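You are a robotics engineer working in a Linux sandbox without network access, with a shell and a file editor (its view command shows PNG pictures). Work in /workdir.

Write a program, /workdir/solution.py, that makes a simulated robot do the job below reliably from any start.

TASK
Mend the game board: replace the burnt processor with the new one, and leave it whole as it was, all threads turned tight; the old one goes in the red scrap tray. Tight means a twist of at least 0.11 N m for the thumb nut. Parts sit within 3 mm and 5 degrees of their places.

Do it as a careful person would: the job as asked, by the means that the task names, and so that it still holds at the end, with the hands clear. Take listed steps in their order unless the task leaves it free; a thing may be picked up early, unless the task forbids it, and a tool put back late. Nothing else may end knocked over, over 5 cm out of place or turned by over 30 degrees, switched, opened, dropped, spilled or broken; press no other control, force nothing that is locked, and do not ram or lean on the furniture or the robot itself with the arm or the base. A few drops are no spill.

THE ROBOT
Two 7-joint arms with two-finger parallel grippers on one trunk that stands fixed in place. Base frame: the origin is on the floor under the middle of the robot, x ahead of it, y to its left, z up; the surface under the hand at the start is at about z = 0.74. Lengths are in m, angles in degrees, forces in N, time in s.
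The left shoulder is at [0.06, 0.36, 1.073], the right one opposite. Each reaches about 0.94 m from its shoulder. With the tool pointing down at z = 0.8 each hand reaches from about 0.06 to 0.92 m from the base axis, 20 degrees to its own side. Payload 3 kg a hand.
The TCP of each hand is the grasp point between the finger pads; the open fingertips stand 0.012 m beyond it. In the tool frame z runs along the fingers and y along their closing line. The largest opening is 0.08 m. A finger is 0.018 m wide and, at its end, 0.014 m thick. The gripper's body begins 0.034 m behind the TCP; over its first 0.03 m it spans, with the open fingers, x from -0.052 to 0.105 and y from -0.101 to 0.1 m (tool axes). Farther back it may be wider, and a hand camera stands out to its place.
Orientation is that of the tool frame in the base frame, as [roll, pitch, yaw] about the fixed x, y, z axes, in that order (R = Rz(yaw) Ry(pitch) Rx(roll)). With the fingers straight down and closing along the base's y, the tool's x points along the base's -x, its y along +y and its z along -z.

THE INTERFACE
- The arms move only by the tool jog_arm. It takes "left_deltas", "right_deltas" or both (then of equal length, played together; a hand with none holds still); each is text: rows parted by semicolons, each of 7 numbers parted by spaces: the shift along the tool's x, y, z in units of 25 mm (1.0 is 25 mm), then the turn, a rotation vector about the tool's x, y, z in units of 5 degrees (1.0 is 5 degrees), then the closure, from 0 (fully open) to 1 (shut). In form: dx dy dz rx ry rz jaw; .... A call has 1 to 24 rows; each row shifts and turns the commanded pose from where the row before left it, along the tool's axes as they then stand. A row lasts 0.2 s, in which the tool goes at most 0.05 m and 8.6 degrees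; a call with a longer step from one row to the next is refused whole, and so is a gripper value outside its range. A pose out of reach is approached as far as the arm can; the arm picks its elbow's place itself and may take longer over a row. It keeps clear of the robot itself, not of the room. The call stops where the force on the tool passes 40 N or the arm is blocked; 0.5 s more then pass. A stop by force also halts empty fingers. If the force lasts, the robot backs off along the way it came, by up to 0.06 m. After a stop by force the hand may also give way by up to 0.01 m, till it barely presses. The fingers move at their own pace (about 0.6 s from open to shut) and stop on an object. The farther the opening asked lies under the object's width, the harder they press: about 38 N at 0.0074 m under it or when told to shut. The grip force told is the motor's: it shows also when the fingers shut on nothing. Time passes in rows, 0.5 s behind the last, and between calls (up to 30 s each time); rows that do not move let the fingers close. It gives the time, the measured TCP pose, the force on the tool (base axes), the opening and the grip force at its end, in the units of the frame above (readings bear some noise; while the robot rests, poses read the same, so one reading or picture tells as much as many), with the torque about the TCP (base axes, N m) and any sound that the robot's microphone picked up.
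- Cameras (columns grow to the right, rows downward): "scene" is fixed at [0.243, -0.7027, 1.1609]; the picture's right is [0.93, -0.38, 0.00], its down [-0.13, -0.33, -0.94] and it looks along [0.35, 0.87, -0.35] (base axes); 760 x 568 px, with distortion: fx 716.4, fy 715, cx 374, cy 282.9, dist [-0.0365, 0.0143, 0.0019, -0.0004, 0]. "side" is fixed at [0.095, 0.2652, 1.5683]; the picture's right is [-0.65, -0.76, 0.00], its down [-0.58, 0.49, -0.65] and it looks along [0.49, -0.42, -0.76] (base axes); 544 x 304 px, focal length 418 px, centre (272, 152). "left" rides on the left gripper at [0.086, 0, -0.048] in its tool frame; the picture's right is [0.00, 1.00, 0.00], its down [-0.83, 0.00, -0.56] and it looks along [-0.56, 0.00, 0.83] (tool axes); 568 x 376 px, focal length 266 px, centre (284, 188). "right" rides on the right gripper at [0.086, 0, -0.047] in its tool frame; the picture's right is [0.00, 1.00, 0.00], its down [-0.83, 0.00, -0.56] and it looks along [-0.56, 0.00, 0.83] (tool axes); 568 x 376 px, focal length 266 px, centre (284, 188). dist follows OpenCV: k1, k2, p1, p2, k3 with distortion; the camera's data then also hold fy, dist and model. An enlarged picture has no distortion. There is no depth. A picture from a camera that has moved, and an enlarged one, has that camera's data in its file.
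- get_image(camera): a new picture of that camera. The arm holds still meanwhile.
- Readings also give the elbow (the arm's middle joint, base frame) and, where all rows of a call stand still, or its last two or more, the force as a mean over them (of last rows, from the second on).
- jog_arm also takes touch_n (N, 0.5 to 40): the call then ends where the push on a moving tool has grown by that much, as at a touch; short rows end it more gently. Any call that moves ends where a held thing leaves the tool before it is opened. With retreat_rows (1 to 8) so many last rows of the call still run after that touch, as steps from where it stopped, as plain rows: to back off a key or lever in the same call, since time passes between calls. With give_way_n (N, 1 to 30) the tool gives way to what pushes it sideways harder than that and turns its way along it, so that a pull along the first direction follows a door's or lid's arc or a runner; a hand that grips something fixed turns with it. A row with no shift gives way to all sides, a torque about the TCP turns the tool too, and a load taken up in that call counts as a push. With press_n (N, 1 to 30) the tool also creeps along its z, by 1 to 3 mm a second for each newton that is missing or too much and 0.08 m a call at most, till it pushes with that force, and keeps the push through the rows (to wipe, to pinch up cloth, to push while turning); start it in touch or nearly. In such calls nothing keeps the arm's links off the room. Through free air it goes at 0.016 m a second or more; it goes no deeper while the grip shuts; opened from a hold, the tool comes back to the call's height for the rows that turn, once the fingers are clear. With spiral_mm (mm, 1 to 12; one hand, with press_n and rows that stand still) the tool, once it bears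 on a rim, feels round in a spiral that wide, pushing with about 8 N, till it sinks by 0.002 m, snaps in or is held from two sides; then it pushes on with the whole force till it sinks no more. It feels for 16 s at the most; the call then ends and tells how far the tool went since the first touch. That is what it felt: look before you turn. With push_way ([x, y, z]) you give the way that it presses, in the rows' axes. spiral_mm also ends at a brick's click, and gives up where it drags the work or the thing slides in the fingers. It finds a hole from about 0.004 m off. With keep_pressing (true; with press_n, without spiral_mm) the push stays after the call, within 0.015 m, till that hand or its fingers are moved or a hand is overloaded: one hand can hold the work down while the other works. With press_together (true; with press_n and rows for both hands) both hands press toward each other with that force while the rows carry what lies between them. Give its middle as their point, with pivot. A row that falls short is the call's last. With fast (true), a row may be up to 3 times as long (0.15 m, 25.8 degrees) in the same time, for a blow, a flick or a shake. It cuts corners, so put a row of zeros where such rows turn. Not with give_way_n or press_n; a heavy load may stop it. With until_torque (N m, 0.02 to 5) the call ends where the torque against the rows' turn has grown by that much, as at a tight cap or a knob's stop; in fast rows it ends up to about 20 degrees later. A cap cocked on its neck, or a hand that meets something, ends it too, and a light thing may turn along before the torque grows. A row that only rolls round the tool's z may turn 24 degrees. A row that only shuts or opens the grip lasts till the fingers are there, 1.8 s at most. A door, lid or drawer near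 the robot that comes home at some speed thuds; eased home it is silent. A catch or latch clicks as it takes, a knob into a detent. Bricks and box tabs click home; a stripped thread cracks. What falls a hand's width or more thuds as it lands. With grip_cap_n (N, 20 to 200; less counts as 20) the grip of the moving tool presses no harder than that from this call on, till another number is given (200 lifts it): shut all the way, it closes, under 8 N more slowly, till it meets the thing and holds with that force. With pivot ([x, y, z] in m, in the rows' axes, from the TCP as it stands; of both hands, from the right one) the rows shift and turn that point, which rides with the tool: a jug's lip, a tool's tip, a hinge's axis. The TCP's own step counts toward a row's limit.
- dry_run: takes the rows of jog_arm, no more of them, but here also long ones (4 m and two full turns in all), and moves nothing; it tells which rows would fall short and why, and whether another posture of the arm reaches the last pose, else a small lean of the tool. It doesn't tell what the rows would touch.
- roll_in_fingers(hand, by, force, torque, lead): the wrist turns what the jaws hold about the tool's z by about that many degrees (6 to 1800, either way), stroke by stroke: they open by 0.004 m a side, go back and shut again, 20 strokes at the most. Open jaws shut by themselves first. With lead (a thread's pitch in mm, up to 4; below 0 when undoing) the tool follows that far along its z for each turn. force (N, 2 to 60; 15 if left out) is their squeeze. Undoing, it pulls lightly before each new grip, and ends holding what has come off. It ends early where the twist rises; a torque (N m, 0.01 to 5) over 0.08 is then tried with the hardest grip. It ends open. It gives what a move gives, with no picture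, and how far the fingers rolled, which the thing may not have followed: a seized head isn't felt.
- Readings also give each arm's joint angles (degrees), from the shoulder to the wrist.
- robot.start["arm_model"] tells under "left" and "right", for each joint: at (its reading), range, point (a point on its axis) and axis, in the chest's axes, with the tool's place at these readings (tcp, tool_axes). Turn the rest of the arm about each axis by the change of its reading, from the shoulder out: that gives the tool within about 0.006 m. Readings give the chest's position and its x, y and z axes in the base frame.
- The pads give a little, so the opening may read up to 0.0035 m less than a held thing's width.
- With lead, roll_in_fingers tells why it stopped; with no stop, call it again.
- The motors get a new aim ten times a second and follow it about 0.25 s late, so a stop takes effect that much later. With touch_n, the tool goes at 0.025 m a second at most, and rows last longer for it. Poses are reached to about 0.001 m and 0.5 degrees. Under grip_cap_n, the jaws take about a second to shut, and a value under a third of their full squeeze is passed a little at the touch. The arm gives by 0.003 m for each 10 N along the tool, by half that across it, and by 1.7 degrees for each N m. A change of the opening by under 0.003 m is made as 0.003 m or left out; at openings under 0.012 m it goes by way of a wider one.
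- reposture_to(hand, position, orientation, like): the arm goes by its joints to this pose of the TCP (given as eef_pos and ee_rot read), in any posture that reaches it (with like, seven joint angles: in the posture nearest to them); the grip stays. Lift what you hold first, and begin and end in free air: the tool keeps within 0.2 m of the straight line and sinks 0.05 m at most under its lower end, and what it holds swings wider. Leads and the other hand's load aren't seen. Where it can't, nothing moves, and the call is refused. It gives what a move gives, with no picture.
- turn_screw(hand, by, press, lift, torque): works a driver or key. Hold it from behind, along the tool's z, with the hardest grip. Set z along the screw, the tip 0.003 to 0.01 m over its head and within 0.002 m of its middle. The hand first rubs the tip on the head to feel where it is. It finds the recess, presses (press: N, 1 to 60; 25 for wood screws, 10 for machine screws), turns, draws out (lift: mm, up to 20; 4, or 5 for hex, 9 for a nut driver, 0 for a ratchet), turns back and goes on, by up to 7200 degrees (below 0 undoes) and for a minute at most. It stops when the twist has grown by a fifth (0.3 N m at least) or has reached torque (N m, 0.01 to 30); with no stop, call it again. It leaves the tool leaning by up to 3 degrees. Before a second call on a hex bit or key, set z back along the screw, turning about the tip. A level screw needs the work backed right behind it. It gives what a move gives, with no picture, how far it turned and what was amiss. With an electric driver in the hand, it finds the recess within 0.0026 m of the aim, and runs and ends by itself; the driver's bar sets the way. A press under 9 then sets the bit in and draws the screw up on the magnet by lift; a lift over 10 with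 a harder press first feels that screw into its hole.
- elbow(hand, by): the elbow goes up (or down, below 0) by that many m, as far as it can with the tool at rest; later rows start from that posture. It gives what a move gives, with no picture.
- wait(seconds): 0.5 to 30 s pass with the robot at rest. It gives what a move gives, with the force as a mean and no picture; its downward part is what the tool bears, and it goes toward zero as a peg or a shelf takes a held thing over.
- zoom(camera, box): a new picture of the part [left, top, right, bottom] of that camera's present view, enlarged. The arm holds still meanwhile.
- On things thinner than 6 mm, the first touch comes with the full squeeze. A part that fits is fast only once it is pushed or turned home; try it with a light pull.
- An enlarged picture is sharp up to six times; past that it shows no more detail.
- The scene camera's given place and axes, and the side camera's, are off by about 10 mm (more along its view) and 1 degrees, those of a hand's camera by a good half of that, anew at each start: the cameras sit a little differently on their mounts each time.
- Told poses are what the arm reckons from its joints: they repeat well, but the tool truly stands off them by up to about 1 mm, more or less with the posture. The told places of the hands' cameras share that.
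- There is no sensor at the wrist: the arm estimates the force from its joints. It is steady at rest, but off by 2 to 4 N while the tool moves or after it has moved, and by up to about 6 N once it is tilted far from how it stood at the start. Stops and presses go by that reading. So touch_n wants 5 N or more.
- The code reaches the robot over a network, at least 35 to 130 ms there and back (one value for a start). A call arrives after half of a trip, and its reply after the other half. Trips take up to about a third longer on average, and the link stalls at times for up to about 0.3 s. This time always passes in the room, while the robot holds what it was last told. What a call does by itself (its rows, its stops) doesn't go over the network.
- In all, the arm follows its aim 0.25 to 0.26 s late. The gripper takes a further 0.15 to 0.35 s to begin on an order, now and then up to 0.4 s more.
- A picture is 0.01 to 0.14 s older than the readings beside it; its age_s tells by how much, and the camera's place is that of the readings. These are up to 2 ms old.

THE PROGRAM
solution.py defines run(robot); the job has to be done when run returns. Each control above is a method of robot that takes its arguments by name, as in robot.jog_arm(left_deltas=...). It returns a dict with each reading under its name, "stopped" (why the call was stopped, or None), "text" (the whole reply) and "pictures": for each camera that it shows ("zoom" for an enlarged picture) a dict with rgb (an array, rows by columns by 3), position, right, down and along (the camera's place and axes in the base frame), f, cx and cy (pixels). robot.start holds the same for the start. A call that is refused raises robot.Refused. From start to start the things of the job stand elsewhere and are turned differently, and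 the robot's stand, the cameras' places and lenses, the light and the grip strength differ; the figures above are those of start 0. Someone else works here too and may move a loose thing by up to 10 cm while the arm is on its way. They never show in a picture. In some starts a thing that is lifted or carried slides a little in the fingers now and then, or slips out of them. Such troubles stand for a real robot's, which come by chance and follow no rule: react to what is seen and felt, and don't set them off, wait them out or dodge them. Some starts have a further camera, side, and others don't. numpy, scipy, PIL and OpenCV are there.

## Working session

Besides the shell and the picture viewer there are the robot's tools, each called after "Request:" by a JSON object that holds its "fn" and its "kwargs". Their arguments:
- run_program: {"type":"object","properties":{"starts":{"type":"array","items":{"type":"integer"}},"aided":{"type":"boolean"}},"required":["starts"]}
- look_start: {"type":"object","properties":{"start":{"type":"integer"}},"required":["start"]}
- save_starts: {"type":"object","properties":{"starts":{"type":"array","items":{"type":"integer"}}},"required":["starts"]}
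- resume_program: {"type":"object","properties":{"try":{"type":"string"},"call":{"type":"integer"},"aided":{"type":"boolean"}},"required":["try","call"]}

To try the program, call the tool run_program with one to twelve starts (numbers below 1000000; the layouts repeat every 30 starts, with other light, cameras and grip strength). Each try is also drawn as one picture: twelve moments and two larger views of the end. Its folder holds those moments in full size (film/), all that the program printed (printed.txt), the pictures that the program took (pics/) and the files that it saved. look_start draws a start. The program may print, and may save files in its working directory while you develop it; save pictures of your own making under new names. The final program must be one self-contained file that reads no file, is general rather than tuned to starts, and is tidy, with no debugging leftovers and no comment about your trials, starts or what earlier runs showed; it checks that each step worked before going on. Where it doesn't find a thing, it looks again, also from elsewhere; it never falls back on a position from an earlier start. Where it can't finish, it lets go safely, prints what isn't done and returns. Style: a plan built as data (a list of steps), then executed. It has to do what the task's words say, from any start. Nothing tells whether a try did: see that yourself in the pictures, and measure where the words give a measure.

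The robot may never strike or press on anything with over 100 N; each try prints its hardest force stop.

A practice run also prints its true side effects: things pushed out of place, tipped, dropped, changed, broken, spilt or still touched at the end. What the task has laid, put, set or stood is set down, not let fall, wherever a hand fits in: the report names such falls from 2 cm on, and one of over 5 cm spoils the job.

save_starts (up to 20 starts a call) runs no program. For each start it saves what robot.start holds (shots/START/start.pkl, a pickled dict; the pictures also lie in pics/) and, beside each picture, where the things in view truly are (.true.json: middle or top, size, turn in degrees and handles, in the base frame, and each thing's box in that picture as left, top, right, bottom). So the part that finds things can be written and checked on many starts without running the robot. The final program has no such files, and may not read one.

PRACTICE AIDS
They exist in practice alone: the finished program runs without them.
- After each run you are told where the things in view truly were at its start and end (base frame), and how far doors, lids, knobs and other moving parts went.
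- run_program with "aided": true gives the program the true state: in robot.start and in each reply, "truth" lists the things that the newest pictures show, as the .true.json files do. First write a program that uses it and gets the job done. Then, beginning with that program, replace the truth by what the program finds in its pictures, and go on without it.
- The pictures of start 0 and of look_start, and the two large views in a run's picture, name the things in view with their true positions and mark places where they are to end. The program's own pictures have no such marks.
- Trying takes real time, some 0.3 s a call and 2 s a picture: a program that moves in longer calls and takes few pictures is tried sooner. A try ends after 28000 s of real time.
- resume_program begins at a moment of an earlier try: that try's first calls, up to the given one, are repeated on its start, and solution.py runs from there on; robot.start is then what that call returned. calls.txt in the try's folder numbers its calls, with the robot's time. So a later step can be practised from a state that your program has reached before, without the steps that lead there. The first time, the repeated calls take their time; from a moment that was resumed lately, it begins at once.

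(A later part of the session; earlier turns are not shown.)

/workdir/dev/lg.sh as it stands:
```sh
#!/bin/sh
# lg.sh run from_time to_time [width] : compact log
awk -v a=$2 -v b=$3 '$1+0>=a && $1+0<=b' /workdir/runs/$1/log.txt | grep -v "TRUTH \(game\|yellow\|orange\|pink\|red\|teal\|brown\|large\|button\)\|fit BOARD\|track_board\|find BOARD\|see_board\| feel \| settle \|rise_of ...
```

```bash
cd /workdir; dev/lg.sh 027_start182 692 1000 200 | grep -v POSTURE | grep -v "\. [lr] n1  " | head -170
```

```text
 692.5  448  . l n24 cap -> [478.1, 133.9, 821.1] w28.6 g0 F[1.9, 1.5, 0.4] j7 35 
 692.5  448  locate left <first nut seat>
 692.5  448  see_seated left <first nut seat>
 693.5  449  . l n2  -> [478.1, 134.1, 874.9] w28.6 g0 F[1.8, 0.9, -2.4] j7 42 
 694.4  450  . l n2  -> [504.9, 129.4, 875.2] w28.6 g0 F[-0.1, 1.5, 0.4] j7 33 
 695.2  452  TRUTH heat sink1 [506, 129, 775] yaw 34 tilt 1
 695.2  452  TRUTH cooling fan1 [506, 129, 792] yaw 34 tilt 1
 695.2  452  TRUTH fan guard1 [506, 129, 803] yaw 34 tilt 1
 695.2  452  TRUTH thumb nut1 [479, 135, 811] yaw 224 tilt 0
 695.2  452  spot_board view452 [0.505 0.129] 0.1300
 695.2  452  spot_board => (505.3 128.6 739.5 y34.3 t0.0)
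 695.2  452  board (505.3 128.6 739.5 y34.3 t0.0)
 695.2  453  fit NUT [view453] (477.5 133.8 805.5 y34.3 t0.0) => (477.5 133.8 805.2 y34.3 t0.0) 0.98
 695.2  453  fit NUT [view453] (477.5 133.8 807.5 y34.3 t0.0) => (477.5 133.8 805.2 y34.3 t0.0) 0.99
 695.2  453  fit NUT [view453] (477.5 133.8 809.5 y34.3 t0.0) => (477.5 133.8 808.8 y34.3 t0.0) 0.30
 695.2  453  see_seated => True
 695.2  453  located <first nut seat> (477.5 133.8 805.2 y34.3 t0.0)
 695.2  453  straddle left <first nut seat> -0.0014 -1
 696.5  454  . l n2  -> [477.6, 133.4, 840.3] w28.6 g0 F[0.6, 2.0, -0.2] j7 38 
 698.8  456  . l n5 {t6} -> [477.3, 133.4, 819.1] w28.6 g0 F[1.6, 0.4, 0.4] j7 35 
 702.6  461  settled [ 0.36 -0.29 -0.44] yaw 0.05 tilt 0.10
 702.6  461  twist_home left <first nut seat>
 704.9  462  . l n1 cap -> [477.5, 133.9, 819.0] w16.2 g25 F[2.5, 0.0, -0.6] j7 35 
 709.6  463  . l n20 {'until_torque': 0.15} -> [477.6, 134.2, 819.9] w15.4 g24 F[2.6, -0.7, -0.6] j7 -73 STOP stopped in row 17 (left hand): the torque grew by the amount asked; 
 713.5  465  . l n7  -> [478.1, 134.1, 817.9] w28.3 g0 F[1.9, 0.9, -1.7] j7 35 
 715.1  466  . l n1 cap -> [477.9, 134.4, 817.8] w16.0 g25 F[2.3, 0.5, -1.7] j7 35 
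 720.4  467  . l n20 {'until_torque': 0.15} -> [477.7, 133.7, 817.5] w15.2 g24 F[-2.7, -1.7, 0.1] j7 -107 
 723.7  469  . l n8  -> [478.1, 134.2, 817.9] w28.2 g0 F[1.2, 0.6, -0.3] j7 34 
 725.3  470  . l n1 cap -> [478.1, 134.3, 817.2] w16.0 g25 F[0.8, 0.4, 0.2] j7 34 
 730.7  471  . l n20 {'until_torque': 0.15} -> [477.3, 133.7, 817.3] w15.4 g24 F[1.8, 1.5, -1.3] j7 -105 
 734.0  473  . l n8  -> [478.0, 133.9, 817.9] w28.2 g0 F[0.3, 0.2, 0.3] j7 34 
 735.6  474  . l n1 cap -> [477.8, 134.5, 817.7] w15.2 g26 F[0.7, 0.0, 0.4] j7 34 
 737.2  475  . l n20 {'until_torque': 0.15} -> [477.9, 134.2, 817.2] w15.6 g27 F[0.7, 0.0, -1.0] j7 7 STOP stopped in row 6 (left hand): the torque grew by the amount asked; 
 740.1  477  . l n6  -> [477.5, 134.4, 818.6] w27.5 g0 F[0.8, 0.6, 0.5] j7 36 
 741.6  478  . l n1 cap -> [477.4, 134.6, 818.6] w16.1 g26 F[-1.4, 3.0, 2.0] j7 36 
 742.9  479  . l n20 {'until_torque': 0.15} -> [477.9, 134.7, 818.5] w15.4 g26 F[1.8, 0.0, -1.6] j7 19 STOP stopped in row 4 (left hand): the torque grew by the amount asked; 
 743.9  480  twist_home => True
 743.9  480 screw_on second nut
 743.9  480  bring second nut seat
 743.9  480  locate left <second nut mat>
 743.9  480  see_standing left <second nut mat>
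 747.2  482  . l n10  -> [369.4, 386.9, 845.2] w28.3 g0 F[0.9, -0.9, -0.1] j7 -31 
 747.9  484  TRUTH heat sink1 [506, 129, 776] yaw 34 tilt 3
 747.9  484  TRUTH cooling fan1 [506, 130, 793] yaw 34 tilt 3
 747.9  484  TRUTH fan guard1 [505, 130, 804] yaw 34 tilt 3
 747.9  484  TRUTH new processor1 [506, 129, 761] yaw 34 tilt 0
 747.9  484  TRUTH thumb nut1 [478, 135, 811] yaw 5 tilt 0
 747.9  484  spot left view484 <second nut mat> 0.7400
 747.9  484  find NUT view484 [0.334 0.384] 0.1300 0.7400 => [[(334.0 383.8 740.0 y3.6 t0.0) 0.7500]] cpu0.1
 747.9  484  examine left view484 <second nut mat> (334.0 383.8 740.0 y3.6 t0.0) 
 747.9  485  fit NUT [view485] (334.0 383.8 740.0 y3.6 t0.0) => (334.0 383.8 740.2 y0.7 t0.0) 0.93
 747.9  485  examine => (334.0 383.8 740.2 y0.7 t0.0)
 747.9  485  spot => (334.0 383.8 740.2 y34.7 t0.0)
 747.9  485  see_standing => True
 747.9  485  located <second nut mat> (334.0 383.8 740.2 y34.7 t0.0)
 747.9  485  pick left <second nut mat> seat
 747.9  485  plan_grasp left <second nut mat> seat
 747.9  485  leaflet_foot (334.0 383.8 754.2 y34.7 t0.0)
 747.9  485  leaflet_foot => (615.3 128.6 740.0 y0.0 t0.0)
 747.9  485  choose left <second nut mat> [[0.0097 (334.0 383.8 754.2 y34.7 t0.0) 0.0280] [0.6097 (334.0 383.8 => [(334.0 383.8 754.2 y19.7 t0.0) 0.0280] cpu0.0
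 747.9  485  plan_grasp => [(334.0 383.8 754.2 y19.7 t0.0) 0.0280]
 749.7  486  . l n4  -> [334.9, 384.7, 840.1] w28.3 g0 F[1.3, 1.3, 0.5] j7 -23 
 753.9  487  . l n18 {t6} -> [334.7, 383.9, 754.8] w28.3 g0 F[2.0, 1.5, 0.1] j7 -56 
 756.1  490  settled [ 0.18 -0.13 -0.37] yaw -0.30 tilt 0.10
 757.7  491  . l n1 cap -> [333.6, 384.2, 753.7] w16.0 g25 F[2.0, 1.1, -0.3] j7 -57 
 757.7  491  lift left <second nut mat> (0.3 0.0 -13.5 y15.0 t0.0)
 759.9  492  . l n6  -> [369.6, 387.0, 840.6] w16.0 g25 F[0.2, 0.7, -1.9] j7 -15 
 759.9  492  hold (0.3 0.0 -13.5 y15.0 t0.0)
 759.9  492  mount left <second nut hand>
 759.9  492  insert left <second nut hand> 0.0070 0.0040
 759.9  492  line_up left <second nut hand>
 764.4  493  . l n20  -> [532.6, 122.9, 840.3] w16.0 g26 F[0.9, 2.2, -1.7] j7 2 
 766.0  496  TRUTH thumb nut2 [534, 123, 824] yaw -5 tilt 0
 766.0  496  spot_board view496 [0.505 0.129] 0.1300
 766.0  496  spot_board => (505.0 128.3 739.8 y34.4 t0.0)
 766.0  496  board (505.0 128.3 739.8 y34.4 t0.0)
 766.0  496  check_hold left view496 <second nut hand>
 766.0  497  TRUTH thumb nut2 [534, 124, 824] yaw -5 tilt 0
 766.0  497  fit NUT [view497] (533.0 122.6 818.1 y18.1 t0.0) => (533.6 122.5 818.4 y18.1 t0.0) 0.83
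 766.0  497  hold (0.9 -0.2 -13.2 y0.0 t0.0) [0. 0. 0.]
 766.0  497  line_up => (531.9 123.2 818.9 y3.4 t0.0)
 768.6  500  settled [ 0.12  0.19 -0.13] yaw -0.30 tilt 0.00
 770.3  501  . l n5 {t6} -> [532.0, 123.3, 822.8] w15.8 g24 F[2.4, 0.7, 0.0] j7 1 STOP stopped in row 5 (left hand): the force on the tool changed by as much as was asked; 
 770.3  501  stroke left <second nut seat> -221.7330
 773.5  502  . l n12 cap -> [531.9, 122.3, 823.0] w28.2 g0 F[1.3, 0.7, -0.9] j7 -196 
 773.5  502  locate left <second nut seat>
 773.5  502  see_seated left <second nut seat>
 774.4  503  . l n2  -> [532.2, 122.8, 875.1] w28.2 g0 F[1.6, 0.3, -0.9] j7 -194 
 777.4  504  . l n12  -> [504.9, 127.6, 874.9] w28.2 g0 F[2.0, 0.8, -0.9] j7 45 
 778.1  506  TRUTH heat sink1 [506, 129, 776] yaw 34 tilt 4
 778.1  506  TRUTH cooling fan1 [506, 130, 793] yaw 34 tilt 4
 778.1  506  TRUTH fan guard1 [505, 130, 804] yaw 34 tilt 4
 778.1  506  TRUTH thumb nut2 [534, 124, 815] yaw 122 tilt 0
 778.1  506  spot_board view506 [0.505 0.128] 0.1300
 778.1  506  spot_board => (505.1 128.6 739.8 y34.3 t0.0)
 778.1  506  board (505.1 128.6 739.8 y34.3 t0.0)
 778.1  507  fit NUT [view507] (532.9 123.3 805.8 y34.3 t0.0) => (532.9 123.4 809.5 y34.3 t0.0) 0.98
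 778.1  507  fit NUT [view507] (532.9 123.3 807.8 y34.3 t0.0) => (532.9 123.4 809.5 y34.3 t0.0) 0.98
 778.1  507  fit NUT [view507] (532.9 123.3 809.8 y34.3 t0.0) => (532.9 123.4 809.5 y34.3 t0.0) 0.98
 778.1  507  see_seated => True
 778.1  507  located <second nut seat> (532.9 123.3 809.5 y34.3 t0.0)
 778.1  507  straddle left <second nut seat> 0.0027 -1
 779.8  508  . l n3  -> [533.0, 123.0, 842.6] w28.2 g0 F[1.8, -0.2, -1.1] j7 48 
 781.4  509  . l n5 {t6} -> [533.1, 123.2, 823.1] w28.2 g0 F[1.7, 1.8, -1.5] j7 46 
 782.1  510  settled [ 0.24 -0.15  0.69] yaw -0.11 tilt 0.28
 782.1  510  stroke left <second nut seat> -262.9000
 788.7  511  . l n24 cap -> [532.9, 122.6, 823.3] w27.6 g0 F[-0.3, 0.6, -0.6] j7 47 
 788.7  511  stroke left <second nut seat> -262.9000
 795.3  512  . l n24 cap -> [532.6, 122.9, 823.6] w27.7 g0 F[1.8, 0.4, -1.0] j7 47 
 795.3  512  stroke left <second nut seat> -262.9000
 801.4  513  . l n24 cap -> [532.9, 122.6, 823.7] w28.2 g0 F[2.4, 1.2, -1.2] j7 47 
 801.4  513  stroke left <second nut seat> -262.9000
 808.0  514  . l n24 cap -> [533.2, 123.2, 823.4] w28.2 g0 F[1.4, 0.6, -0.4] j7 46 
 808.0  514  locate left <second nut seat>
 808.0  514  see_seated left <second nut seat>
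 808.9  515  . l n2  -> [532.8, 122.7, 876.2] w28.2 g0 F[0.6, 0.3, -1.5] j7 52 
 810.1  516  . l n3  -> [505.0, 127.9, 874.7] w28.2 g0 F[2.9, 0.6, -1.4] j7 45 
 810.8  518  TRUTH heat sink1 [507, 130, 776] yaw 34 tilt 4
 810.8  518  TRUTH new processor1 [507, 130, 761] yaw 34 tilt 0
 810.8  518  TRUTH thumb nut2 [534, 124, 814] yaw 240 tilt 0
 810.8  518  spot_board view518 [0.505 0.129] 0.1300
 810.8  518  spot_board => (505.2 128.6 739.8 y34.4 t0.0)
 810.8  518  board (505.2 128.6 739.8 y34.4 t0.0)
 810.8  519  fit NUT [view519] (533.0 123.4 805.8 y34.4 t0.0) => (533.0 123.4 809.2 y34.4 t0.0) 0.98
 810.8  519  fit NUT [view519] (533.0 123.4 807.8 y34.4 t0.0) => (533.0 123.4 809.2 y34.4 t0.0) 0.98
 810.8  519  fit NUT [view519] (533.0 123.4 809.8 y34.4 t0.0) => (533.0 123.4 809.2 y34.4 t0.0) 0.98
 810.8  519  see_seated => True
 810.8  519  located <second nut seat> (533.0 123.4 809.2 y34.4 t0.0)
 810.8  519  straddle left <second nut seat> 0.0023 -1
 812.3  520  . l n3  -> [532.9, 124.3, 841.3] w28.2 g0 F[1.6, 1.0, -0.1] j7 48 
 813.9  521  . l n5 {t6} -> [533.0, 124.1, 822.4] w28.2 g0 F[1.3, 1.5, -1.1] j7 46 
 815.4  523  settled [ 0.19  0.18 -0.36] yaw -0.13 tilt 0.20
 815.4  523  stroke left <second nut seat> -262.9000
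 822.1  524  . l n24 cap -> [532.6, 123.4, 822.2] w27.8 g0 F[1.5, 0.7, -1.0] j7 46 
 822.1  524  stroke left <second nut seat> -262.9000
 828.5  525  . l n24 cap -> [533.5, 123.4, 821.9] w28.4 g0 F[0.0, 0.2, -1.9] j7 47 
 828.5  525  stroke left <second nut seat> -262.9000
 834.9  526  . l n24 cap -> [533.3, 123.2, 822.2] w27.7 g0 F[2.0, 0.8, -0.7] j7 48 
 834.9  526  stroke left <second nut seat> -262.9000
 841.4  527  . l n24 cap -> [533.2, 123.1, 822.0] w27.6 g0 F[1.7, -0.6, -0.4] j7 47 
 841.4  527  locate left <second nut seat>
 841.4  527  see_seated left <second nut seat>
 842.4  528  . l n2  -> [533.2, 123.3, 874.1] w27.6 g0 F[1.7, -0.6, -1.6] j7 52 
 843.5  529  . l n3  -> [505.6, 129.2, 873.8] w27.6 g0 F[2.6, 0.5, 0.1] j7 44 
 844.3  531  TRUTH heat sink1 [507, 130, 776] yaw 33 tilt 4
 844.3  531  TRUTH fan guard1 [506, 131, 804] yaw 34 tilt 4
 844.3  531  TRUTH thumb nut1 [479, 136, 811] yaw 5 tilt 0
 844.3  531  TRUTH thumb nut2 [534, 125, 814] yaw 217 tilt 0
 844.3  531  spot_board view531 [0.505 0.129] 0.1300
 844.3  531  spot_board => (505.7 129.1 739.7 y34.0 t0.0)
 844.3  531  board (505.7 129.1 739.7 y34.0 t0.0)
 844.3  532  fit NUT [view532] (533.5 123.7 805.7 y34.0 t0.0) => (533.5 123.7 808.9 y34.0 t0.0) 0.98
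 844.3  532  fit NUT [view532] (533.5 123.7 807.7 y34.0 t0.0) => (533.5 123.7 809.0 y34.0 t0.0) 0.98
 844.3  532  fit NUT [view532] (533.5 123.7 809.7 y34.0 t0.0) => (533.5 123.7 808.9 y34.0 t0.0) 0.98
 844.3  532  see_seated => True
 844.3  532  located <second nut seat> (533.5 123.7 808.9 y34.0 t0.0)
 844.3  532 !! screw_on Trouble the second nut doesn't come tight
 844.3  532 recover 
 844.3  532 screw_on second nut
 844.3  532  bring second nut seat
 844.3  532  locate left <second nut loose>
 844.3  532  trace left <second nut loose>
 846.2  535  spot_board view535 [0.506 0.129] 0.1300
 846.2  535  spot_board => (505.7 129.1 739.7 y34.0 t0.0)
 846.2  535  board (505.7 129.1 739.7 y34.0 t0.0)
 846.2  535  leaflet_foot (533.5 123.7 808.9 y34.0 t0.0)
 846.2  535  leaflet_foot => (615.7 129.1 740.0 y0.0 t0.0)
 846.2  535  look_for left <second nut loose> (493.5 121.3 950.0 y3.5 t0.0)
 846.2  535  leaflet_foot (533.5 123.7 808.9 y34.0 t0.0)
 846.2  535  leaflet_foot => (615.7 129.1 740.0 y0.0 t0.0)
```

```bash
cd /workdir; cat src/00_head.py src/30_arm.py src/35_parts.py
```

```text
"""Replace the burnt processor of the game board and put the cooler back on.

The hand cameras find every part by fitting a model of its edges.  PLAN, near
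the end of the file, lists the steps of the job; run() carries them out.
"""
import copy
import heapq
import itertools
import math
from dataclasses import dataclass, field

import cv2
import numpy as np
from scipy import fft
from scipy.spatial.transform import Rotation

MM = 0.001
TABLE_Z = 0.74
UP = np.array([0.0, 0.0, 1.0])


class Trouble(Exception):
    """A step did not work out."""


# --------------------------------------------------------------------------
# Poses: 4 x 4 matrices, in metres
# --------------------------------------------------------------------------

def pose_at(x=0.0, y=0.0, z=0.0, yaw=0.0):
    c, s = math.cos(math.radians(yaw)), math.sin(math.radians(yaw))
    return np.array([[c, -s, 0, x], [s, c, 0, y], [0, 0, 1, z], [0, 0, 0, 1.0]])


def pose_of(shift, turn):
    """The pose made of a shift and a rotation vector."""
    pose = np.eye(4)
    pose[:3, :3] = Rotation.from_rotvec(turn).as_matrix()
    pose[:3, 3] = shift
    return pose


def twist_of(pose):
    """Shift and rotation vector of a pose, as six numbers."""
    return np.r_[pose[:3, 3], Rotation.from_matrix(pose[:3, :3]).as_rotvec()]


def between(first, second):
    """The second pose in the frame of the first."""
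    return np.linalg.inv(first) @ second


def apply(pose, points):
    return np.asarray(points, float) @ pose[:3, :3].T + pose[:3, 3]


def unit(vectors):
    return vectors / (np.linalg.norm(vectors, axis=-1, keepdims=True) + 1e-12)


def pitched(degrees):
    return pose_of(0, (0, math.radians(degrees), 0))


def raised(pose, height):
    return pose_at(z=height) @ pose


def at_height(pose, z):
    return raised(pose, z - pose[2, 3])


def yaw_of(pose):
    return math.degrees(math.atan2(pose[1, 0] - pose[0, 1], pose[0, 0] + pose[1, 1]))


def tilt_of(pose):
    return math.degrees(math.acos(min(1.0, max(-1.0, pose[2, 2]))))


def upright(pose):
    return pose_at(*pose[:3, 3], yaw_of(pose))


def wrapped(angle, period=360.0):
    return (angle + period / 2) % period - period / 2


def apart(first, second):
    """Level distance between two poses."""
    return math.hypot(*(first[:2, 3] - second[:2, 3]))


# --------------------------------------------------------------------------
# One arm and its camera
# --------------------------------------------------------------------------

TO_TOOL = np.array([-1.0, 1.0, -1.0])
NEAR, REACH = 0.295, 0.765  # level distances from the shoulder between which the hand works well
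WRIST = (-192.0, 88.0)      # usable range of the wrist's roll
STUD_TOP = TABLE_Z + 73 * MM
CLEAR_Z = STUD_TOP + 14 * MM    # fingers and loads pass over everything at this height
GRIP_N = 28
TOUCH_N = 6
ROLL_ROW = 23.9


def as_text(rows):
    return "; ".join(" ".join("%.5f" % value for value in row) for row in rows)


class Arm:
    def __init__(self, robot, side):
        self.robot, self.side = robot, side
        self.sign = 1 if side == "left" else -1
        self.shoulder = np.array([0.06, 0.36 * self.sign])
        self.read(robot.start)
        self.aim = self.pose
        self.jaw = min(1.0, max(0.0, 1 - self.width / 0.08))
        self.load = None
        picture = robot.start["pictures"][side]
        self.offset = camera_axes(picture).inv().apply(picture["position"] - self.pose[:3, 3])
        self.mount = np.eye(4)
        self.calibrated = False
        self.setbacks = 0       # in the present step

    def read(self, reply):
        turn = Rotation.from_euler("xyz", reply[self.side + "_ee_rot"], degrees=True)
        self.pose = pose_of(reply[self.side + "_eef_pos"], turn.as_rotvec()) @ np.diag([*TO_TOOL, 1])
        self.width = reply[self.side + "_width"]
        self.squeeze = reply[self.side + "_grasp_force"]
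        self.time = reply["time"]
        self.joint7 = reply[self.side + "_joint angles"][6]

    # ---- where the hand can go

    def distance(self, pose):
        return np.linalg.norm(pose[:2, 3] - self.shoulder)

    def strain(self, pose):
        """The distance, with a place too near to the shoulder counted as that much too far."""
        distance = self.distance(pose)
        return distance if distance > NEAR else REACH + NEAR - distance

    def bearing(self, pose):
        x, y = pose[:2, 3] - self.shoulder
        return math.degrees(math.atan2(y, x))

    def wrist_for(self, pose):
        """About the wrist's roll that this hand pose takes."""
        middle = sum(WRIST) / 2
        return middle + wrapped(self.sign * (yaw_of(pose) - self.bearing(pose)) - middle)

    def can_face(self, pose):
        return WRIST[0] <= self.wrist_for(pose) <= WRIST[1]

    def with_wrist(self, pose, wrist):
        """The upright hand pose at that place that has the wrist at that roll."""
        return pose_at(*pose[:3, 3], self.bearing(pose) + self.sign * wrist)

    def within_reach(self, pose):
        """The pose, moved toward the shoulder or away from it as far as it needs to be."""
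        distance = self.distance(pose)
        shift = np.clip(distance, NEAR + 0.015, REACH + 0.015) - distance
        return pose_at(*unit(pose[:2, 3] - self.shoulder) * shift) @ pose

    def swing(self, target):
        """The roll to make first, where the short way round to the target would run the wrist into its stop."""
        present = self.joint7 + wrapped(self.wrist_for(self.aim) - self.joint7)
        swing = self.sign * (self.wrist_for(target) - present) + self.bearing(target) - self.bearing(self.aim)
        return swing if abs(swing) > 70 else 0.0

    def reaches(self, target):
        if not self.can_face(target):
            return False
        if tilt_of(target) < 5:
            return True
        swing, over = self.swing(target), self.over(target)
        corners = [self.aim @ pose_at(yaw=swing), upright(over), over, target]
        rows = self.roll_rows(swing, 90)
        rows += [row for leg in zip(corners, corners[1:]) for row in self.path_rows(*leg, [0.5, 1])]
        return "every row is in reach" in self.robot.dry_run(**{self.side + "_deltas": as_text(rows)})["text"]

    def hang(self, pose):
        """How far the load, or the hand with a little to spare, reaches below the TCP."""
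        fingertips = lowest(pose @ hand_boxes(self.width, self.width)) - 1.3 * MM
        return pose[2, 3] - min(fingertips, lowest(pose @ self.load.hold @ self.load.box) if self.load else math.inf)

    def over(self, pose):
        """The pose, raised as far as it takes to pass over everything."""
        return at_height(pose, max(pose[2, 3], CLEAR_Z + max(self.hang(pose), self.hang(upright(pose)))))

    # ---- moving

    def row(self, shift=(0, 0, 0), turn=(0, 0, 0), jaw=None):
        return [*(TO_TOOL * shift / 0.025), *(TO_TOOL * np.degrees(turn) / 5), self.jaw if jaw is None else jaw]

    def roll_rows(self, degrees, most=ROLL_ROW, jaw=None):
        count = math.ceil(abs(degrees) / most - 1e-6)
        return [self.row(turn=(0, 0, math.radians(degrees) / count), jaw=jaw) for _ in range(count)]

    def path_rows(self, start, end, fractions):
        turn = twist_of(between(start, end))[3:]
        rows = []
        for done, reached in zip([0.0, *fractions], fractions):
            axes = start[:3, :3] @ Rotation.from_rotvec(turn * done).as_matrix()
            rows.append(self.row(axes.T @ (end - start)[:3, 3] * (reached - done), turn * (reached - done)))
        return rows

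    def play(self, rows, **options):
        """Run the rows.  Returns why they stopped early, if they did."""
        for first in range(0, len(rows), 24):
            batch = rows[first:first + 24]
            reply = self.robot.jog_arm(**{self.side + "_deltas": as_text(batch)}, **options)
            self.read(reply)
            self.jaw = batch[-1][6]
            for row in batch:
                self.aim = self.aim @ pose_of(TO_TOOL * row[:3] * 0.025, np.radians(TO_TOOL * row[3:6] * 5))
            short = "out of reach" in reply["text"]
            if reply["stopped"] or short or "press_n" in options:
                self.aim = self.pose
            if self.load and ("left the tool" in (reply["stopped"] or "") or not self.holds(self.load)):
                raise Trouble("the %s slipped out of the hand" % self.unload("loose").name)
            if short:
                raise Trouble("a pose is out of the %s arm's reach" % self.side)
            if reply["stopped"]:
                return reply["stopped"]
        return None

    def move(self, target, swing=0.0):
        """Go through free air in a straight line, easing in and out."""
        lag = (self.pose - self.aim)[:3, 3]
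        if np.linalg.norm(lag) > 1.5 * MM:
            self.aim = pose_at(*lag) @ self.aim
        start = self.aim @ pose_at(yaw=swing)
        change = twist_of(between(start, target))
        stride = 0.025 if self.load else 0.045
        count = math.ceil(1e-6 + math.pi / 2 * max(np.linalg.norm(change[:3]) / stride,
                                                   math.degrees(np.linalg.norm(change[3:])) / 8.4))
        fractions = (1 - np.cos(np.arange(1, count + 1) * math.pi / count)) / 2
        if self.play(self.roll_rows(swing) + self.path_rows(start, target, fractions)):
            raise Trouble("the %s arm was stopped on its way" % self.side)

    def rise(self):
        """Get the hand upright and above everything."""
        if tilt_of(self.aim) > 60:
            self.move(self.aim @ pose_at(z=0.05))
            self.move(upright(self.aim @ pose_at(z=0.15)))
        over = self.over(self.aim)
        if over[2, 3] > self.aim[2, 3] + 2 * MM:
            self.move(over)
        if tilt_of(self.aim) > 5:
            self.move(upright(self.aim))

    def travel(self, target):
        """Go to the target by a way that passes over everything."""
        self.rise()
        over = self.over(target)
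        level = upright(over) if tilt_of(target) > 5 else over
        self.move(level, self.swing(level))
        if level is not over:
            self.move(over)
        if over[2, 3] > target[2, 3] + 1e-6:
            self.move(target)

    def settle(self, target):
        """Go to the target and take out what the arm is then still off by."""
        self.move(target)
        for allowed in np.linspace(0.3, 0.65, 8) * MM:
            error = (target - self.pose)[:3, 3]
            if math.hypot(*error[:2]) < allowed and abs(error[2]) < 0.7 * MM:
                break
            self.play([self.row(0.5 * self.aim[:3, :3].T @ error)])

    def feel(self, *legs, way=UP, touch=TOUCH_N):
        """Go with or against the way through (height, step) legs.  Tells whether something was met."""
        rows, start = [], way @ self.pose[:3, 3]
        height = start
        for goal, step in legs:
            count = round(abs(goal - height) / step)
            if (goal - height) * (legs[-1][0] - start) > 0 and count:
                rows += [self.row(way @ self.aim[:3, :3] * (goal - height) / count)] * count
                height = goal
        return bool(rows and self.play(rows, touch_n=touch))

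    # ---- gripping

    def open(self, width):
        self.play([self.row(jaw=1 - width / 0.08)])

    def shut(self):
        self.play([self.row(jaw=1.0)], grip_cap_n=GRIP_N)

    def holds(self, part):
        return self.squeeze > 5 and -4 * MM < self.width - part.width < 3.5 * MM

    def take_load(self, part, hold):
        self.load, part.hold, part.place = part, hold, "hand"

    def unload(self, place):
        part, self.load = self.load, None
        part.pose, part.place = self.pose @ part.hold, place
        return part

    # ---- looking

    def look(self):
        self.play([self.row()])
        picture = self.robot.get_image(camera=self.side)["pictures"][self.side]
        return View(picture, self.pose[:3, 3], self.offset, self.mount)

    def zoom(self, view, points):
        """An enlarged picture of these points in the view just taken."""
        rows, columns = view.rgb.shape[:2]
        pixels, _ = view.project(points)
        low, high = pixels.min(0) - 8, pixels.max(0) + 8
        half = np.clip(max((high - low) / (columns, rows)), 1 / 6, 1) * np.array([columns, rows]) / 2
        middle = np.clip((low + high) / 2, half, (columns, rows) - half)
        box = [int(value) for value in (*(middle - half), *(middle + half))]
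        picture = self.robot.zoom(camera=self.side, box=box)["pictures"]["zoom"]
        return View(picture, self.pose[:3, 3], self.offset, self.mount)


# --------------------------------------------------------------------------
# The parts, and the ways to hold them
# --------------------------------------------------------------------------

PITCH = 0.7 * MM
THREAD = 4 * MM             # a seated nut rises this far before it is free
LEAN = (-26.0, 48.0)        # how far the hand can pitch with its fingertips on the mat
FLOORS = {"mat": TABLE_Z, "scrap": TABLE_Z + 4 * MM, "spares": TABLE_Z + 12 * MM}


@dataclass(eq=False)
class Part:
    name: str
    shape: Shape
    seat: np.ndarray            # its place, in the board's frame
    width: float
    grip: float                 # height of the TCP over its foot when held
    opening: float
    place: str = "seat"         # seat, hand, one of FLOORS, or loose: anywhere and any way up
    pose: np.ndarray = None     # where it was last seen or let go
    hold: np.ndarray = None     # its pose in the hand
    nudge: float = 0.0          # correction to the grip in the seat, learnt from misses
    tried: list = field(default_factory=list)       # grasps that did not lead on

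    @property
    def box(self):
        return boxes((self.width / MM, self.width / MM, 0, self.shape.height / MM, 0, 0))

    def sits(self, pose, board):
        """Whether the part is in its seat when it has this pose."""
        error = between(board @ self.seat, pose)
        if self.shape is NUT:
            return math.hypot(*error[:2, 3]) < 2 * MM and abs(error[2, 3]) < THREAD - 0.8 * MM and tilt_of(error) < 8
        return (np.linalg.norm(error[:3, 3]) < 2.2 * MM and tilt_of(error) < 3
                and abs(wrapped(yaw_of(error), self.shape.period)) < 3)

    def held_plainly(self, hold):
        """Whether the part is held the way that it goes into its seat."""
        return (tilt_of(hold) < 3 and np.linalg.norm(hold[:3, 3] + self.grip * UP) < 2.5 * MM
                and (self.shape is NUT or abs(wrapped(yaw_of(hold), 180)) < 10))

    def way_down(self, hold):
        """The hand's pitch for setting the part down, and the tilt that the part then has.

        A square part that is nearly upside down is laid flat that way, to be turned over by the two hands.
        """
        pitch = math.degrees(math.atan2(hold[0, 2], hold[2, 2]))
        wanted = 180 if self.shape is not NUT and abs(pitch) > 135 else 0
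        lean = float(np.clip(wrapped(wanted - pitch), *LEAN))
        return lean, abs(wrapped(pitch + lean))

    def effort(self, hold):
        """A cost for what it takes to get the part from this hold to standing upright on the mat."""
        lean, tilt = self.way_down(hold)
        if tilt > 179:
            return 6 + abs(lean) / 20
        falls_back = tilt > (110 if self.shape is NUT else 92)
        return abs(lean) / 60 + min(tilt / 12, 2.5 + tilt / 60) + 5 * falls_back

    def grasps(self):
        """Every way to straddle the part: a cost for how poor the grip is, the hand's pose and the opening."""
        half_z = self.shape.height / 2
        half_x = 1.5 * MM if self.shape is NUT else self.width / 2
        middle, deepest = self.pose @ pose_at(z=half_z), self.grip - half_z
        if self.shape is NUT:
            yaws = math.degrees(math.atan2(middle[2, 1], middle[2, 0])) + np.arange(0, 360, 15)
        else:
            yaws = np.arange(0, 360, 90)
        for yaw, pitch in itertools.product(yaws, range(0, 360, 6)):
            if tilt_of(middle @ pose_at(yaw=yaw) @ pitched(pitch)) > LEAN[1] + 1:
                continue
            sine, cosine = math.sin(math.radians(pitch)), math.cos(math.radians(pitch))
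            top = 1 / max(abs(sine) / half_x, abs(cosine) / half_z) + 12 * MM
            rises = {deepest, max(deepest, top - 7 * MM), max(deepest, top - 4.2 * MM)}
            for rise, side, opening in itertools.product(rises, (0, -1, 1), (self.opening, self.width + 7 * MM)):
                along = side * max(0.0, half_x - 9 * MM) * math.copysign(1, cosine)
                hand = middle @ pose_at(yaw=yaw) @ pose_at(x=along) @ pitched(pitch) @ pose_at(side * 5.5 * MM, 0, rise)
                yield (rise - deepest) / (8 * MM) + 0.4 * abs(side) + 0.6 * (opening < self.opening), hand, opening


def make_parts():
    def part(name, shape, seat, width, grip, opening, place="seat"):
        return Part(name, shape, pose_at(*np.array(seat) * MM), width * MM, grip * MM, opening * MM, place)

    parts = [
        part("first nut", NUT, (*STUDS[0], 66), 17, 14, 28),
        part("second nut", NUT, (*STUDS[1], 66), 17, 14, 28),
        part("fan guard", GUARD, (0, 0, 60), 50, 13.6, 64),
        part("fan", FAN, (0, 0, 45), 50, 16, 64),
        part("heat sink", SINK, (0, 0, 25), 50, 19, 64),
        part("burnt processor", PROCESSOR, (0, 0, 17), 27.5, 15.4, 40),
        part("new processor", PROCESSOR, (0, 0, 17), 27.5, 15.4, 40, "spares"),
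    ]
    return {part.name: part for part in parts}


def turned_like(shape, pose, model):
    """Of the poses in which the shape looks the same, the one turned most like the model."""
    gap = yaw_of(between(pose, model))
    return pose @ pose_at(yaw=gap - wrapped(gap, shape.period) if shape.period else gap)


def right_colour(part, view, pose):
    """Tells the burnt processor from the new one, where its lid shows."""
    if part.shape is not PROCESSOR or tilt_of(pose) > 45:
        return True
    red, _, blue = colour_at(view, pose, [(x, y, 8) for x, y in ((-11, 6), (-11, 11), (11, 11), (11, -11))])
    return (red > 1.35 * blue) == (part.name == "burnt processor")


def tray_kind(view, pose):
    red, green, blue = colour_at(view, pose, [(x, y, 4) for x in (-27, 27) for y in (-27, 0, 27)])
    if green < 0.56 * red and 0.7 * green < blue < 0.57 * red:
        return "scrap"
    return "spares" if green < 0.88 * red and blue > green else None
```

```bash
cd /workdir; cat src/40_bench.py
```

```text
# --------------------------------------------------------------------------
# The bench: where everything is
# --------------------------------------------------------------------------

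def honeycomb(pitch, radius):
    """Points of a hexagonal grid round the origin, the nearest first."""
    grid = [pitch * np.array([i + j / 2, j * 0.866]) for i, j in itertools.product(range(-4, 5), repeat=2)]
    return sorted((point for point in grid if math.hypot(*point) < radius), key=lambda point: math.hypot(*point))


def cube(centre, half):
    return centre + half * np.array(list(itertools.product((-1, 1), (-1, 1), (-0.5, 0.5))))


ROUND_THE_BOARD = ((65, 0.15), (-20, 0.19), (-105, 0.15), (-185, 0.19), (-145, 0.16), (-60, 0.16), (20, 0.16))
TILES = honeycomb(0.05, 0.105)
VANTAGES = [(np.zeros(2), wrist) for wrist in (30, -90, -170)] + [(shift, 30) for shift in honeycomb(0.19, 0.2)[1:]]


class Bench:
    def __init__(self, robot):
        self.robot = robot
        self.arms = [Arm(robot, "left"), Arm(robot, "right")]
        self.active = None
        self.parts = make_parts()
        self.board = None
        self.trays = {}
        self.mat = None         # its hue
        self.free = None        # places on it, and the room round each

    # ---- the arms

    @property
    def time(self):
        return max(arm.time for arm in self.arms)

    def rest(self, arm):
        """Put the hand beyond the reach of the other one."""
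        arm.travel(pose_at(0.58, 0.52 * arm.sign, 1.0))

    def use(self, arm):
        """Make that arm the working one, with the other out of its way."""
        if arm is not self.active:
            for other in self.arms:
                if other is not arm and self.active in (None, other):
                    self.rest(other)
            self.active = arm
        return arm

    def arm_for(self, *poses):
        """The arm that reaches the poses best.  Where both do, they take turns after every three setbacks."""
        strain = {arm: max(arm.strain(pose) for pose in poses) for arm in self.arms}
        return min(self.arms, key=lambda arm: (max(strain[arm], REACH), arm.setbacks // 3, strain[arm]))

    def ready(self, arm):
        self.use(arm)
        if not arm.calibrated:
            self.calibrate(arm)
        return arm

    def calibrate(self, arm):
        """Learn how the camera sits on the hand from four views round the board."""
        self.see_board(arm)
        views, poses = [], []
        for wrist, height in ROUND_THE_BOARD:
            place = arm.within_reach(raised(self.board @ pose_at(y=-0.015), height))
            arm.travel(arm.with_wrist(place, wrist))
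            view = arm.look()
            pose = self.spot_board(view, self.board[:2, 3], 0.03)
            if pose is not None:
                views.append(view)
                poses.append(pose)
            if len(views) == 4:
                break
        else:
            raise Trouble("lost sight of the board")
        shares = [agreement(BOARD, pose, [view]) for view, pose in zip(views, poses)]
        terms = np.vstack([np.c_[np.eye(3)[:, :2], -view.pose[:3, :3]] for view in views])
        seen = np.concatenate([pose[:3, 3] - (0, 0, TABLE_Z) for pose in poses])
        x, y, *shift = np.linalg.lstsq(terms, seen, rcond=None)[0]
        for view in views:
            view.mount = arm.mount @ pose_at(*shift)
        spans = (3, 2, 1.5, 1.2, 1, 0.7, 0.5, 0.5)
        board, _ = fit(BOARD, pose_at(x, y, TABLE_Z, yaw_of(poses[1])), views, LEVEL, spans, calibrate=True)
        if any(agreement(BOARD, board, [view]) < 0.65 * share for view, share in zip(views, shares)):
            raise Trouble("the views of the board disagree")
        self.board, arm.mount, arm.calibrated = board, views[0].mount, True

    # ---- the board, the trays and the mat

    def survey(self, arms):
        """Views of the whole bench from high up, one after another."""
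        for x, y in ((0.38, 0.14), (0.54, 0.28), (0.54, 0.0), (0.40, 0.40)):
            for arm in arms:
                self.use(arm).travel(pose_at(x, y * arm.sign, 1.04))
                yield arm.look()

    def spot_board(self, view, centre, radius):
        """The board's pose as the view shows it, or None.  A camera not yet calibrated leaves its height open."""
        if self.active.calibrated:
            free, feet = slack(20, 0.7, 0.15, 20), [TABLE_Z]
        else:
            free, feet = slack(20, 20, 1, 20), TABLE_Z + np.linspace(-0.02, 0.02, 5)
        found = [pair for foot in feet for pair in find(BOARD, view, centre, radius, foot, free)]
        pose, share = max(found, key=lambda pair: pair[1], default=(None, 0))
        return fit(BOARD, pose, [view], free, (0.7, 0.5))[0] if share > 0.33 else None

    def track_board(self, view, centre, radius):
        """Note where this view shows the board.  Tells whether it does."""
        pose = self.spot_board(view, centre, radius)
        if pose is not None:
            height = pose[2, 3] if self.active.calibrated else TABLE_Z
            self.board = at_height(upright(pose), np.clip(height, TABLE_Z - MM, TABLE_Z + MM))
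        return pose is not None

    def find_board(self):
        views = self.survey([self.active] if self.active else self.arms)
        if not any(self.track_board(view, view.pose[:2, 3] + (0.25, 0), 0.36) for view in views):
            raise Trouble("the board is nowhere to be seen")

    def see_board(self, arm):
        """Look at the board from right above it, and return that view."""
        for _ in range(4):
            place = arm.within_reach(raised(self.board, 0.135))
            arm.travel(place if arm.can_face(place) else arm.with_wrist(place, 70))
            view, before = arm.look(), self.board
            if not self.track_board(view, before[:2, 3], 0.13):
                self.find_board()
            elif apart(before, self.board) < 0.015:
                return view
        raise Trouble("the board can't be made out")

    def spot_tray(self, view, kind, centre, radius):
        for score, pose in search_level(TRAY, view.reds(), centre, radius, TABLE_Z, count=8):
            if score > 0.45 and tray_kind(view, pose) == kind:
                self.trays[kind] = pose_at(*pose[:3, 3], wrapped(yaw_of(pose), 90))
                return True
        return False

    def tray(self, kind):
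        """Where that tray stands; it is looked for if that isn't known."""
        if kind in self.trays:
            return self.trays[kind]
        for arm in self.arms if kind == "scrap" else self.arms[::-1]:
            for view in self.survey([arm]):
                if self.spot_tray(view, kind, view.pose[:2, 3] + (0.25, 0), 0.4):
                    return self.trays[kind]
        raise Trouble("the %s tray is nowhere to be seen" % kind)

    def map_mat(self):
        """Find bare places on the mat, before and beside the board, that both arms reach."""
        arm = self.ready(self.arm_for(self.board))
        cell, centre, bare = 5 * MM, self.board[:2, 3] - (0.1, 0), False
        for side in (0, 0.14, -0.14):
            arm.travel(arm.within_reach(pose_at(max(0.34, centre[0] - 0.12), centre[1] + side, 1.0)))
            seen, self.mat = bare_mat(arm.look(), centre, 0.32, cell, self.mat)
            bare = bare | seen
            room = cv2.distanceTransform(np.pad(bare, 1).astype(np.uint8), cv2.DIST_L2, 5)[1:-1:2, 1:-1:2] * cell
            spots, room = centre + (2 * np.argwhere(room > 0.04) - len(bare) // 2) * cell, room[room > 0.04]
            good = (np.linalg.norm(spots - self.board[:2, 3], axis=1) > 0.16) & (spots[:, 0] < self.board[0, 3] + 0.02)
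            for other in self.arms:
                distances = np.linalg.norm(spots - other.shoulder, axis=1)
                good &= (distances > NEAR + 0.06) & (distances < REACH - 0.045)
            self.free = spots[good], room[good]
            if good.sum() > 350:
                return
        if good.sum() < 60:
            raise Trouble("there is no room on the mat")

    def others(self, part):
        """The other parts whose place is known, each with its pose."""
        return [(other, self.board @ other.seat if other.place == "seat" else other.pose)
                for other in self.parts.values()
                if other is not part and (other.place == "seat" or other.pose is not None)]

    def standing(self, part):
        """Boxes round all that is known to stand on the bench, but for this part."""
        things = [self.board @ BOARD_BOXES] + [pose @ other.box for other, pose in self.others(part)]
        things += [tray @ TRAY_BOXES for tray in self.trays.values()]
        return np.concatenate(things + ([self.trays["spares"] @ PAD_BOX] if "spares" in self.trays else []))

    def leaflet_foot(self, pose):
        """The nearest that the leaflet behind the board can stand, given that something lies at that pose."""
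        return pose_at(max(self.board[0, 3] + 0.11, pose[0, 3] + 0.04), self.board[1, 3], TABLE_Z)

    def free_spot(self, part, wanted):
        """A place on the bare mat near the board, with the wanted room round it if that can be had."""
        spots, room = self.free
        posts = np.array([pose_at(*spot, TABLE_Z) for spot in spots]) @ boxes((1, 1, 0, 80, 0, 0))
        room = np.minimum(room, gaps(posts, self.standing(part)).min(1))
        from_stack = np.linalg.norm(spots - self.board[:2, 3], axis=1)
        cost = from_stack - 3 * np.minimum(room, wanted)
        cost += 30 * (np.maximum(0, 0.052 - room) + np.maximum(0, 0.16 - from_stack))
        return pose_at(*spots[cost.argmin()], TABLE_Z, yaw_of(self.board))

    # ---- parts that stand where they were put

    def locate(self, arm, part):
        """See where the part is now."""
        if part.place == "seat":
            found = self.see_seated(arm, part)
        else:
            found = part.place in FLOORS and self.see_standing(arm, part)
        if not found:
            self.trace(arm, part)

    def see_seated(self, arm, part):
        view = self.see_board(arm)
        part.pose = seat = self.board @ part.seat
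        if part.shape is NUT:
            close = arm.zoom(view, apply(raised(seat, 2 * MM), NUT.points))
            pose, share = max((fit(NUT, raised(seat, rise * MM), [close], slack(0.05, 5, 0.1, 0.1), (1.5, 1, 0.7, 0.5))
                               for rise in (0, 2, 4)), key=lambda found: found[1])
            part.pose = at_height(seat, pose[2, 3])
            return share > 0.5 and pose[2, 3] > seat[2, 3] - 1.5 * MM
        pose = self.examine(arm, view, part, seat, slack(1.5, 1, 1, 2))
        if pose is None or not part.sits(pose, self.board):
            return False
        part.pose = at_height(upright(pose), seat[2, 3])
        return True

    def see_standing(self, arm, part):
        foot, back = FLOORS[part.place], 0.0
        for _ in range(4):
            arm.travel(arm.within_reach(pose_at(part.pose[0, 3] - back, part.pose[1, 3], foot + 0.105)))
            pose = self.spot(arm, arm.look(), part, foot)
            if pose is None and back:
                break
            if pose is None:
                back = 0.1
                continue
            right_below, part.pose, back = not back and apart(pose, part.pose) < 0.03, pose, 0.0
            if right_below:
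                return True
        return False

    def spot(self, arm, view, part, foot):
        """Search the view for the part, standing upright at that height."""
        found = [pose for pose, share in find(part.shape, view, part.pose[:2, 3], 0.13, foot)
                 if share > 0.25 and all(apart(pose, other) > 0.015 for _, other in self.others(part))]
        for pose in found[:2]:
            pose = self.examine(arm, view, part, pose, slack(20, 0.7, 0.3, 20))
            if pose is not None and abs(pose[2, 3] - foot) < 2.5 * MM:
                return turned_like(part.shape, upright(pose), part.pose)
        return None

    def examine(self, arm, view, part, pose, free):
        """Fit the part closely in an enlarged picture.  Returns its pose, or None if it isn't there."""
        close = arm.zoom(view, apply(pose, part.shape.points))
        pose, share = fit(part.shape, pose, [close], free, (2, 1.4, 1, 0.7, 0.5, 0.4))
        return pose if share > 0.55 and right_colour(part, close, pose) else None

    # ---- parts that may lie anywhere, any way up

    def trace(self, arm, part):
        """Search round the part's last place for it."""
        part.place = "loose"
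        self.see_board(arm)
        known = [other.shape.middle(pose) for other, pose in self.others(part)]

        def possible(pose):
            middle = part.shape.middle(pose)
            return middle[2] > TABLE_Z - 8 * MM and all(math.dist(middle, other) > 8 * MM for other in known)

        for lead in self.leads(arm, part, possible):
            pose = self.inspect(arm, part, lead)
            if pose is not None and possible(pose):
                part.pose = turned_like(part.shape, pose, part.pose)
                part.place = "seat" if part.sits(pose, self.board) else "loose"
                return
            known.append(part.shape.middle(lead))
        raise Trouble("the %s is nowhere to be seen" % part.name)

    def look_for(self, arm, part, place):
        """A view from that place, or from as near to it as the hand can turn in front of the leaflet."""
        farthest = self.leaflet_foot(part.pose)[0, 3] + (place[2, 3] - TABLE_Z) / 2 - 0.105
        arm.travel(pose_at(x=min(0.0, farthest - place[0, 3])) @ place)
        return arm.look()

    def leads(self, arm, part, possible):
        """Poses in which something like the part shows, from one vantage after another."""
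        shape = part.shape
        for shift, wrist in VANTAGES:
            centre = part.pose[:2, 3] + shift
            place = arm.with_wrist(pose_at(*centre, 0.95), wrist) @ pose_at(x=-0.04)
            if not 0.25 < place[0, 3] < self.leaflet_foot(part.pose)[0, 3] + 0.05:
                continue
            view, found = self.look_for(arm, part, arm.within_reach(place)), [(0.0, None)]
            for tile in centre + TILES:
                middle = np.r_[tile, TABLE_Z + 0.02]
                if (not view.shows(view.project(middle)[0])
                        or bare_mat(view, tile, 0.04, 3 * MM, self.mat)[0].mean() > 0.99):
                    continue
                sight = middle - view.pose[:3, 3]
                centres = [middle + sight * rise / sight[2] for rise in (-0.01, 0.012, 0.034, 0.056)]
                centres = centres[:2] + [high for high in centres[2:] if math.dist(high[:2], self.board[:2, 3]) < 0.07]
                close = arm.zoom(view, cube(middle, 0.03 + shape.radius))
                found += [(support, pose) for support, pose in guesses(shape, close, centres, 0.032, 30)
                          if possible(pose) and right_colour(part, close, pose)][:1]
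                if found[-1][0] > 0.5:
                    break
            for support, pose in sorted(found, key=lambda guess: -guess[0])[:2]:
                if support > 0.12 and possible(pose):
                    yield pose

    def inspect(self, arm, part, lead):
        """Look at a lead from three sides.  Returns the part's pose, or None if it isn't the part."""
        shape, middle = part.shape, part.shape.middle(lead)
        views, poses = [], [lead]
        for wrist in (60, -60, -180):
            place = arm.with_wrist(arm.within_reach(pose_at(*middle[:2], max(0.85, middle[2] + 0.095))), wrist)
            views.append(arm.zoom(self.look_for(arm, part, place), cube(middle, shape.radius + 0.012)))
            poses += [pose for _, pose in guesses(shape, views[-1], [middle], 0.012 + 0.2 * shape.radius, 12)[:3]]
        _, pose = agreed(shape, poses, views)
        alike = np.mean([likeness(shape, pose, view) for view in views]) > 0.37
        return pose if alike and sum(right_colour(part, view, pose) for view in views) > 1 else None
```

```bash
cd /workdir; for r in runs/023_* runs/024_* runs/027_*; do [ -f $r/log.txt ] || continue; echo "$r: $(grep -a 'TRUTH fan guard1\|TRUTH heat sink1' $r/log.txt | awk -v t=$(grep -a ' screw_on first nut' $r/log.txt | head -1 | awk '{print $1+0}') '$1+0>t' | awk '{print $NF}' | sort | uniq -c | tr '\n' ' ' | tr -s ' ')"; done 2>&1 | head -40; ls runs/027_start182; tail -20 runs/027_start182/printed.txt
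```

```text
runs/023_start105:  6 0 2 1 2 2 3 3 
runs/023_start110:  4 0 2 1 2 2 
runs/023_start112:  4 0 2 1 2 2 
runs/023_start113:  8 0 3 1 
runs/023_start114:  3 0 3 1 2 2 
runs/023_start115:  6 0 3 1 
runs/023_start116:  5 0 2 1 2 2 
runs/023_start117:  6 0 2 1 3 2 
runs/023_start118:  7 0 5 2 
runs/023_start119:  4 0 2 1 2 2 
runs/023_start120:  6 0 2 1 2 2 
runs/023_start121:  3 0 2 1 
runs/024_start122:  4 0 2 1 2 2 
runs/024_start123:  7 0 3 1 
runs/024_start124:  5 0 3 1 5 2 
runs/024_start125:  6 0 2 1 2 2 
runs/024_start126:  4 0 3 2 
runs/024_start127:  7 0 3 1 1 2 
runs/024_start128:  4 0 3 1 2 2 
runs/024_start129:  4 0 2 1 2 2 
runs/024_start130:  6 0 4 2 
runs/024_start131:  5 0 2 1 2 2 
runs/024_start132:  5 0 
runs/024_start133:  7 0 3 2 
runs/027_start171:  5 0 2 1 2 2 
runs/027_start175:  6 0 
runs/027_start180:  4 0 3 1 
runs/027_start181:  2 0 3 2 
runs/027_start182:  1 0 2 1 7 3 6 4 
runs/027_start190:  3 0 4 2 
runs/027_start191:  8 0 2 1 
runs/027_start201:  4 0 2 1 1 2 
calls.txt
film
film.png
log.txt
pics
printed.txt
solution.py
views.pkl
  trouble: (forced, left)
  trouble: (forced, left)
  trouble: (forced, left)
  trouble: the second nut doesn't come tight
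  trouble: the second nut doesn't come free
  trouble: the second nut doesn't come tight
  trouble: the second nut doesn't come tight
  trouble: the second nut doesn't come tight
  trouble: the second nut doesn't come tight
  trouble: the second nut doesn't come tight
  trouble: the second nut doesn't come tight
  trouble: the second nut doesn't come tight
  trouble: the second nut doesn't come tight
Not done: screw the second nut tight; make sure that the first nut is still tight; take the hands away
sim time 1382, calls 864
```

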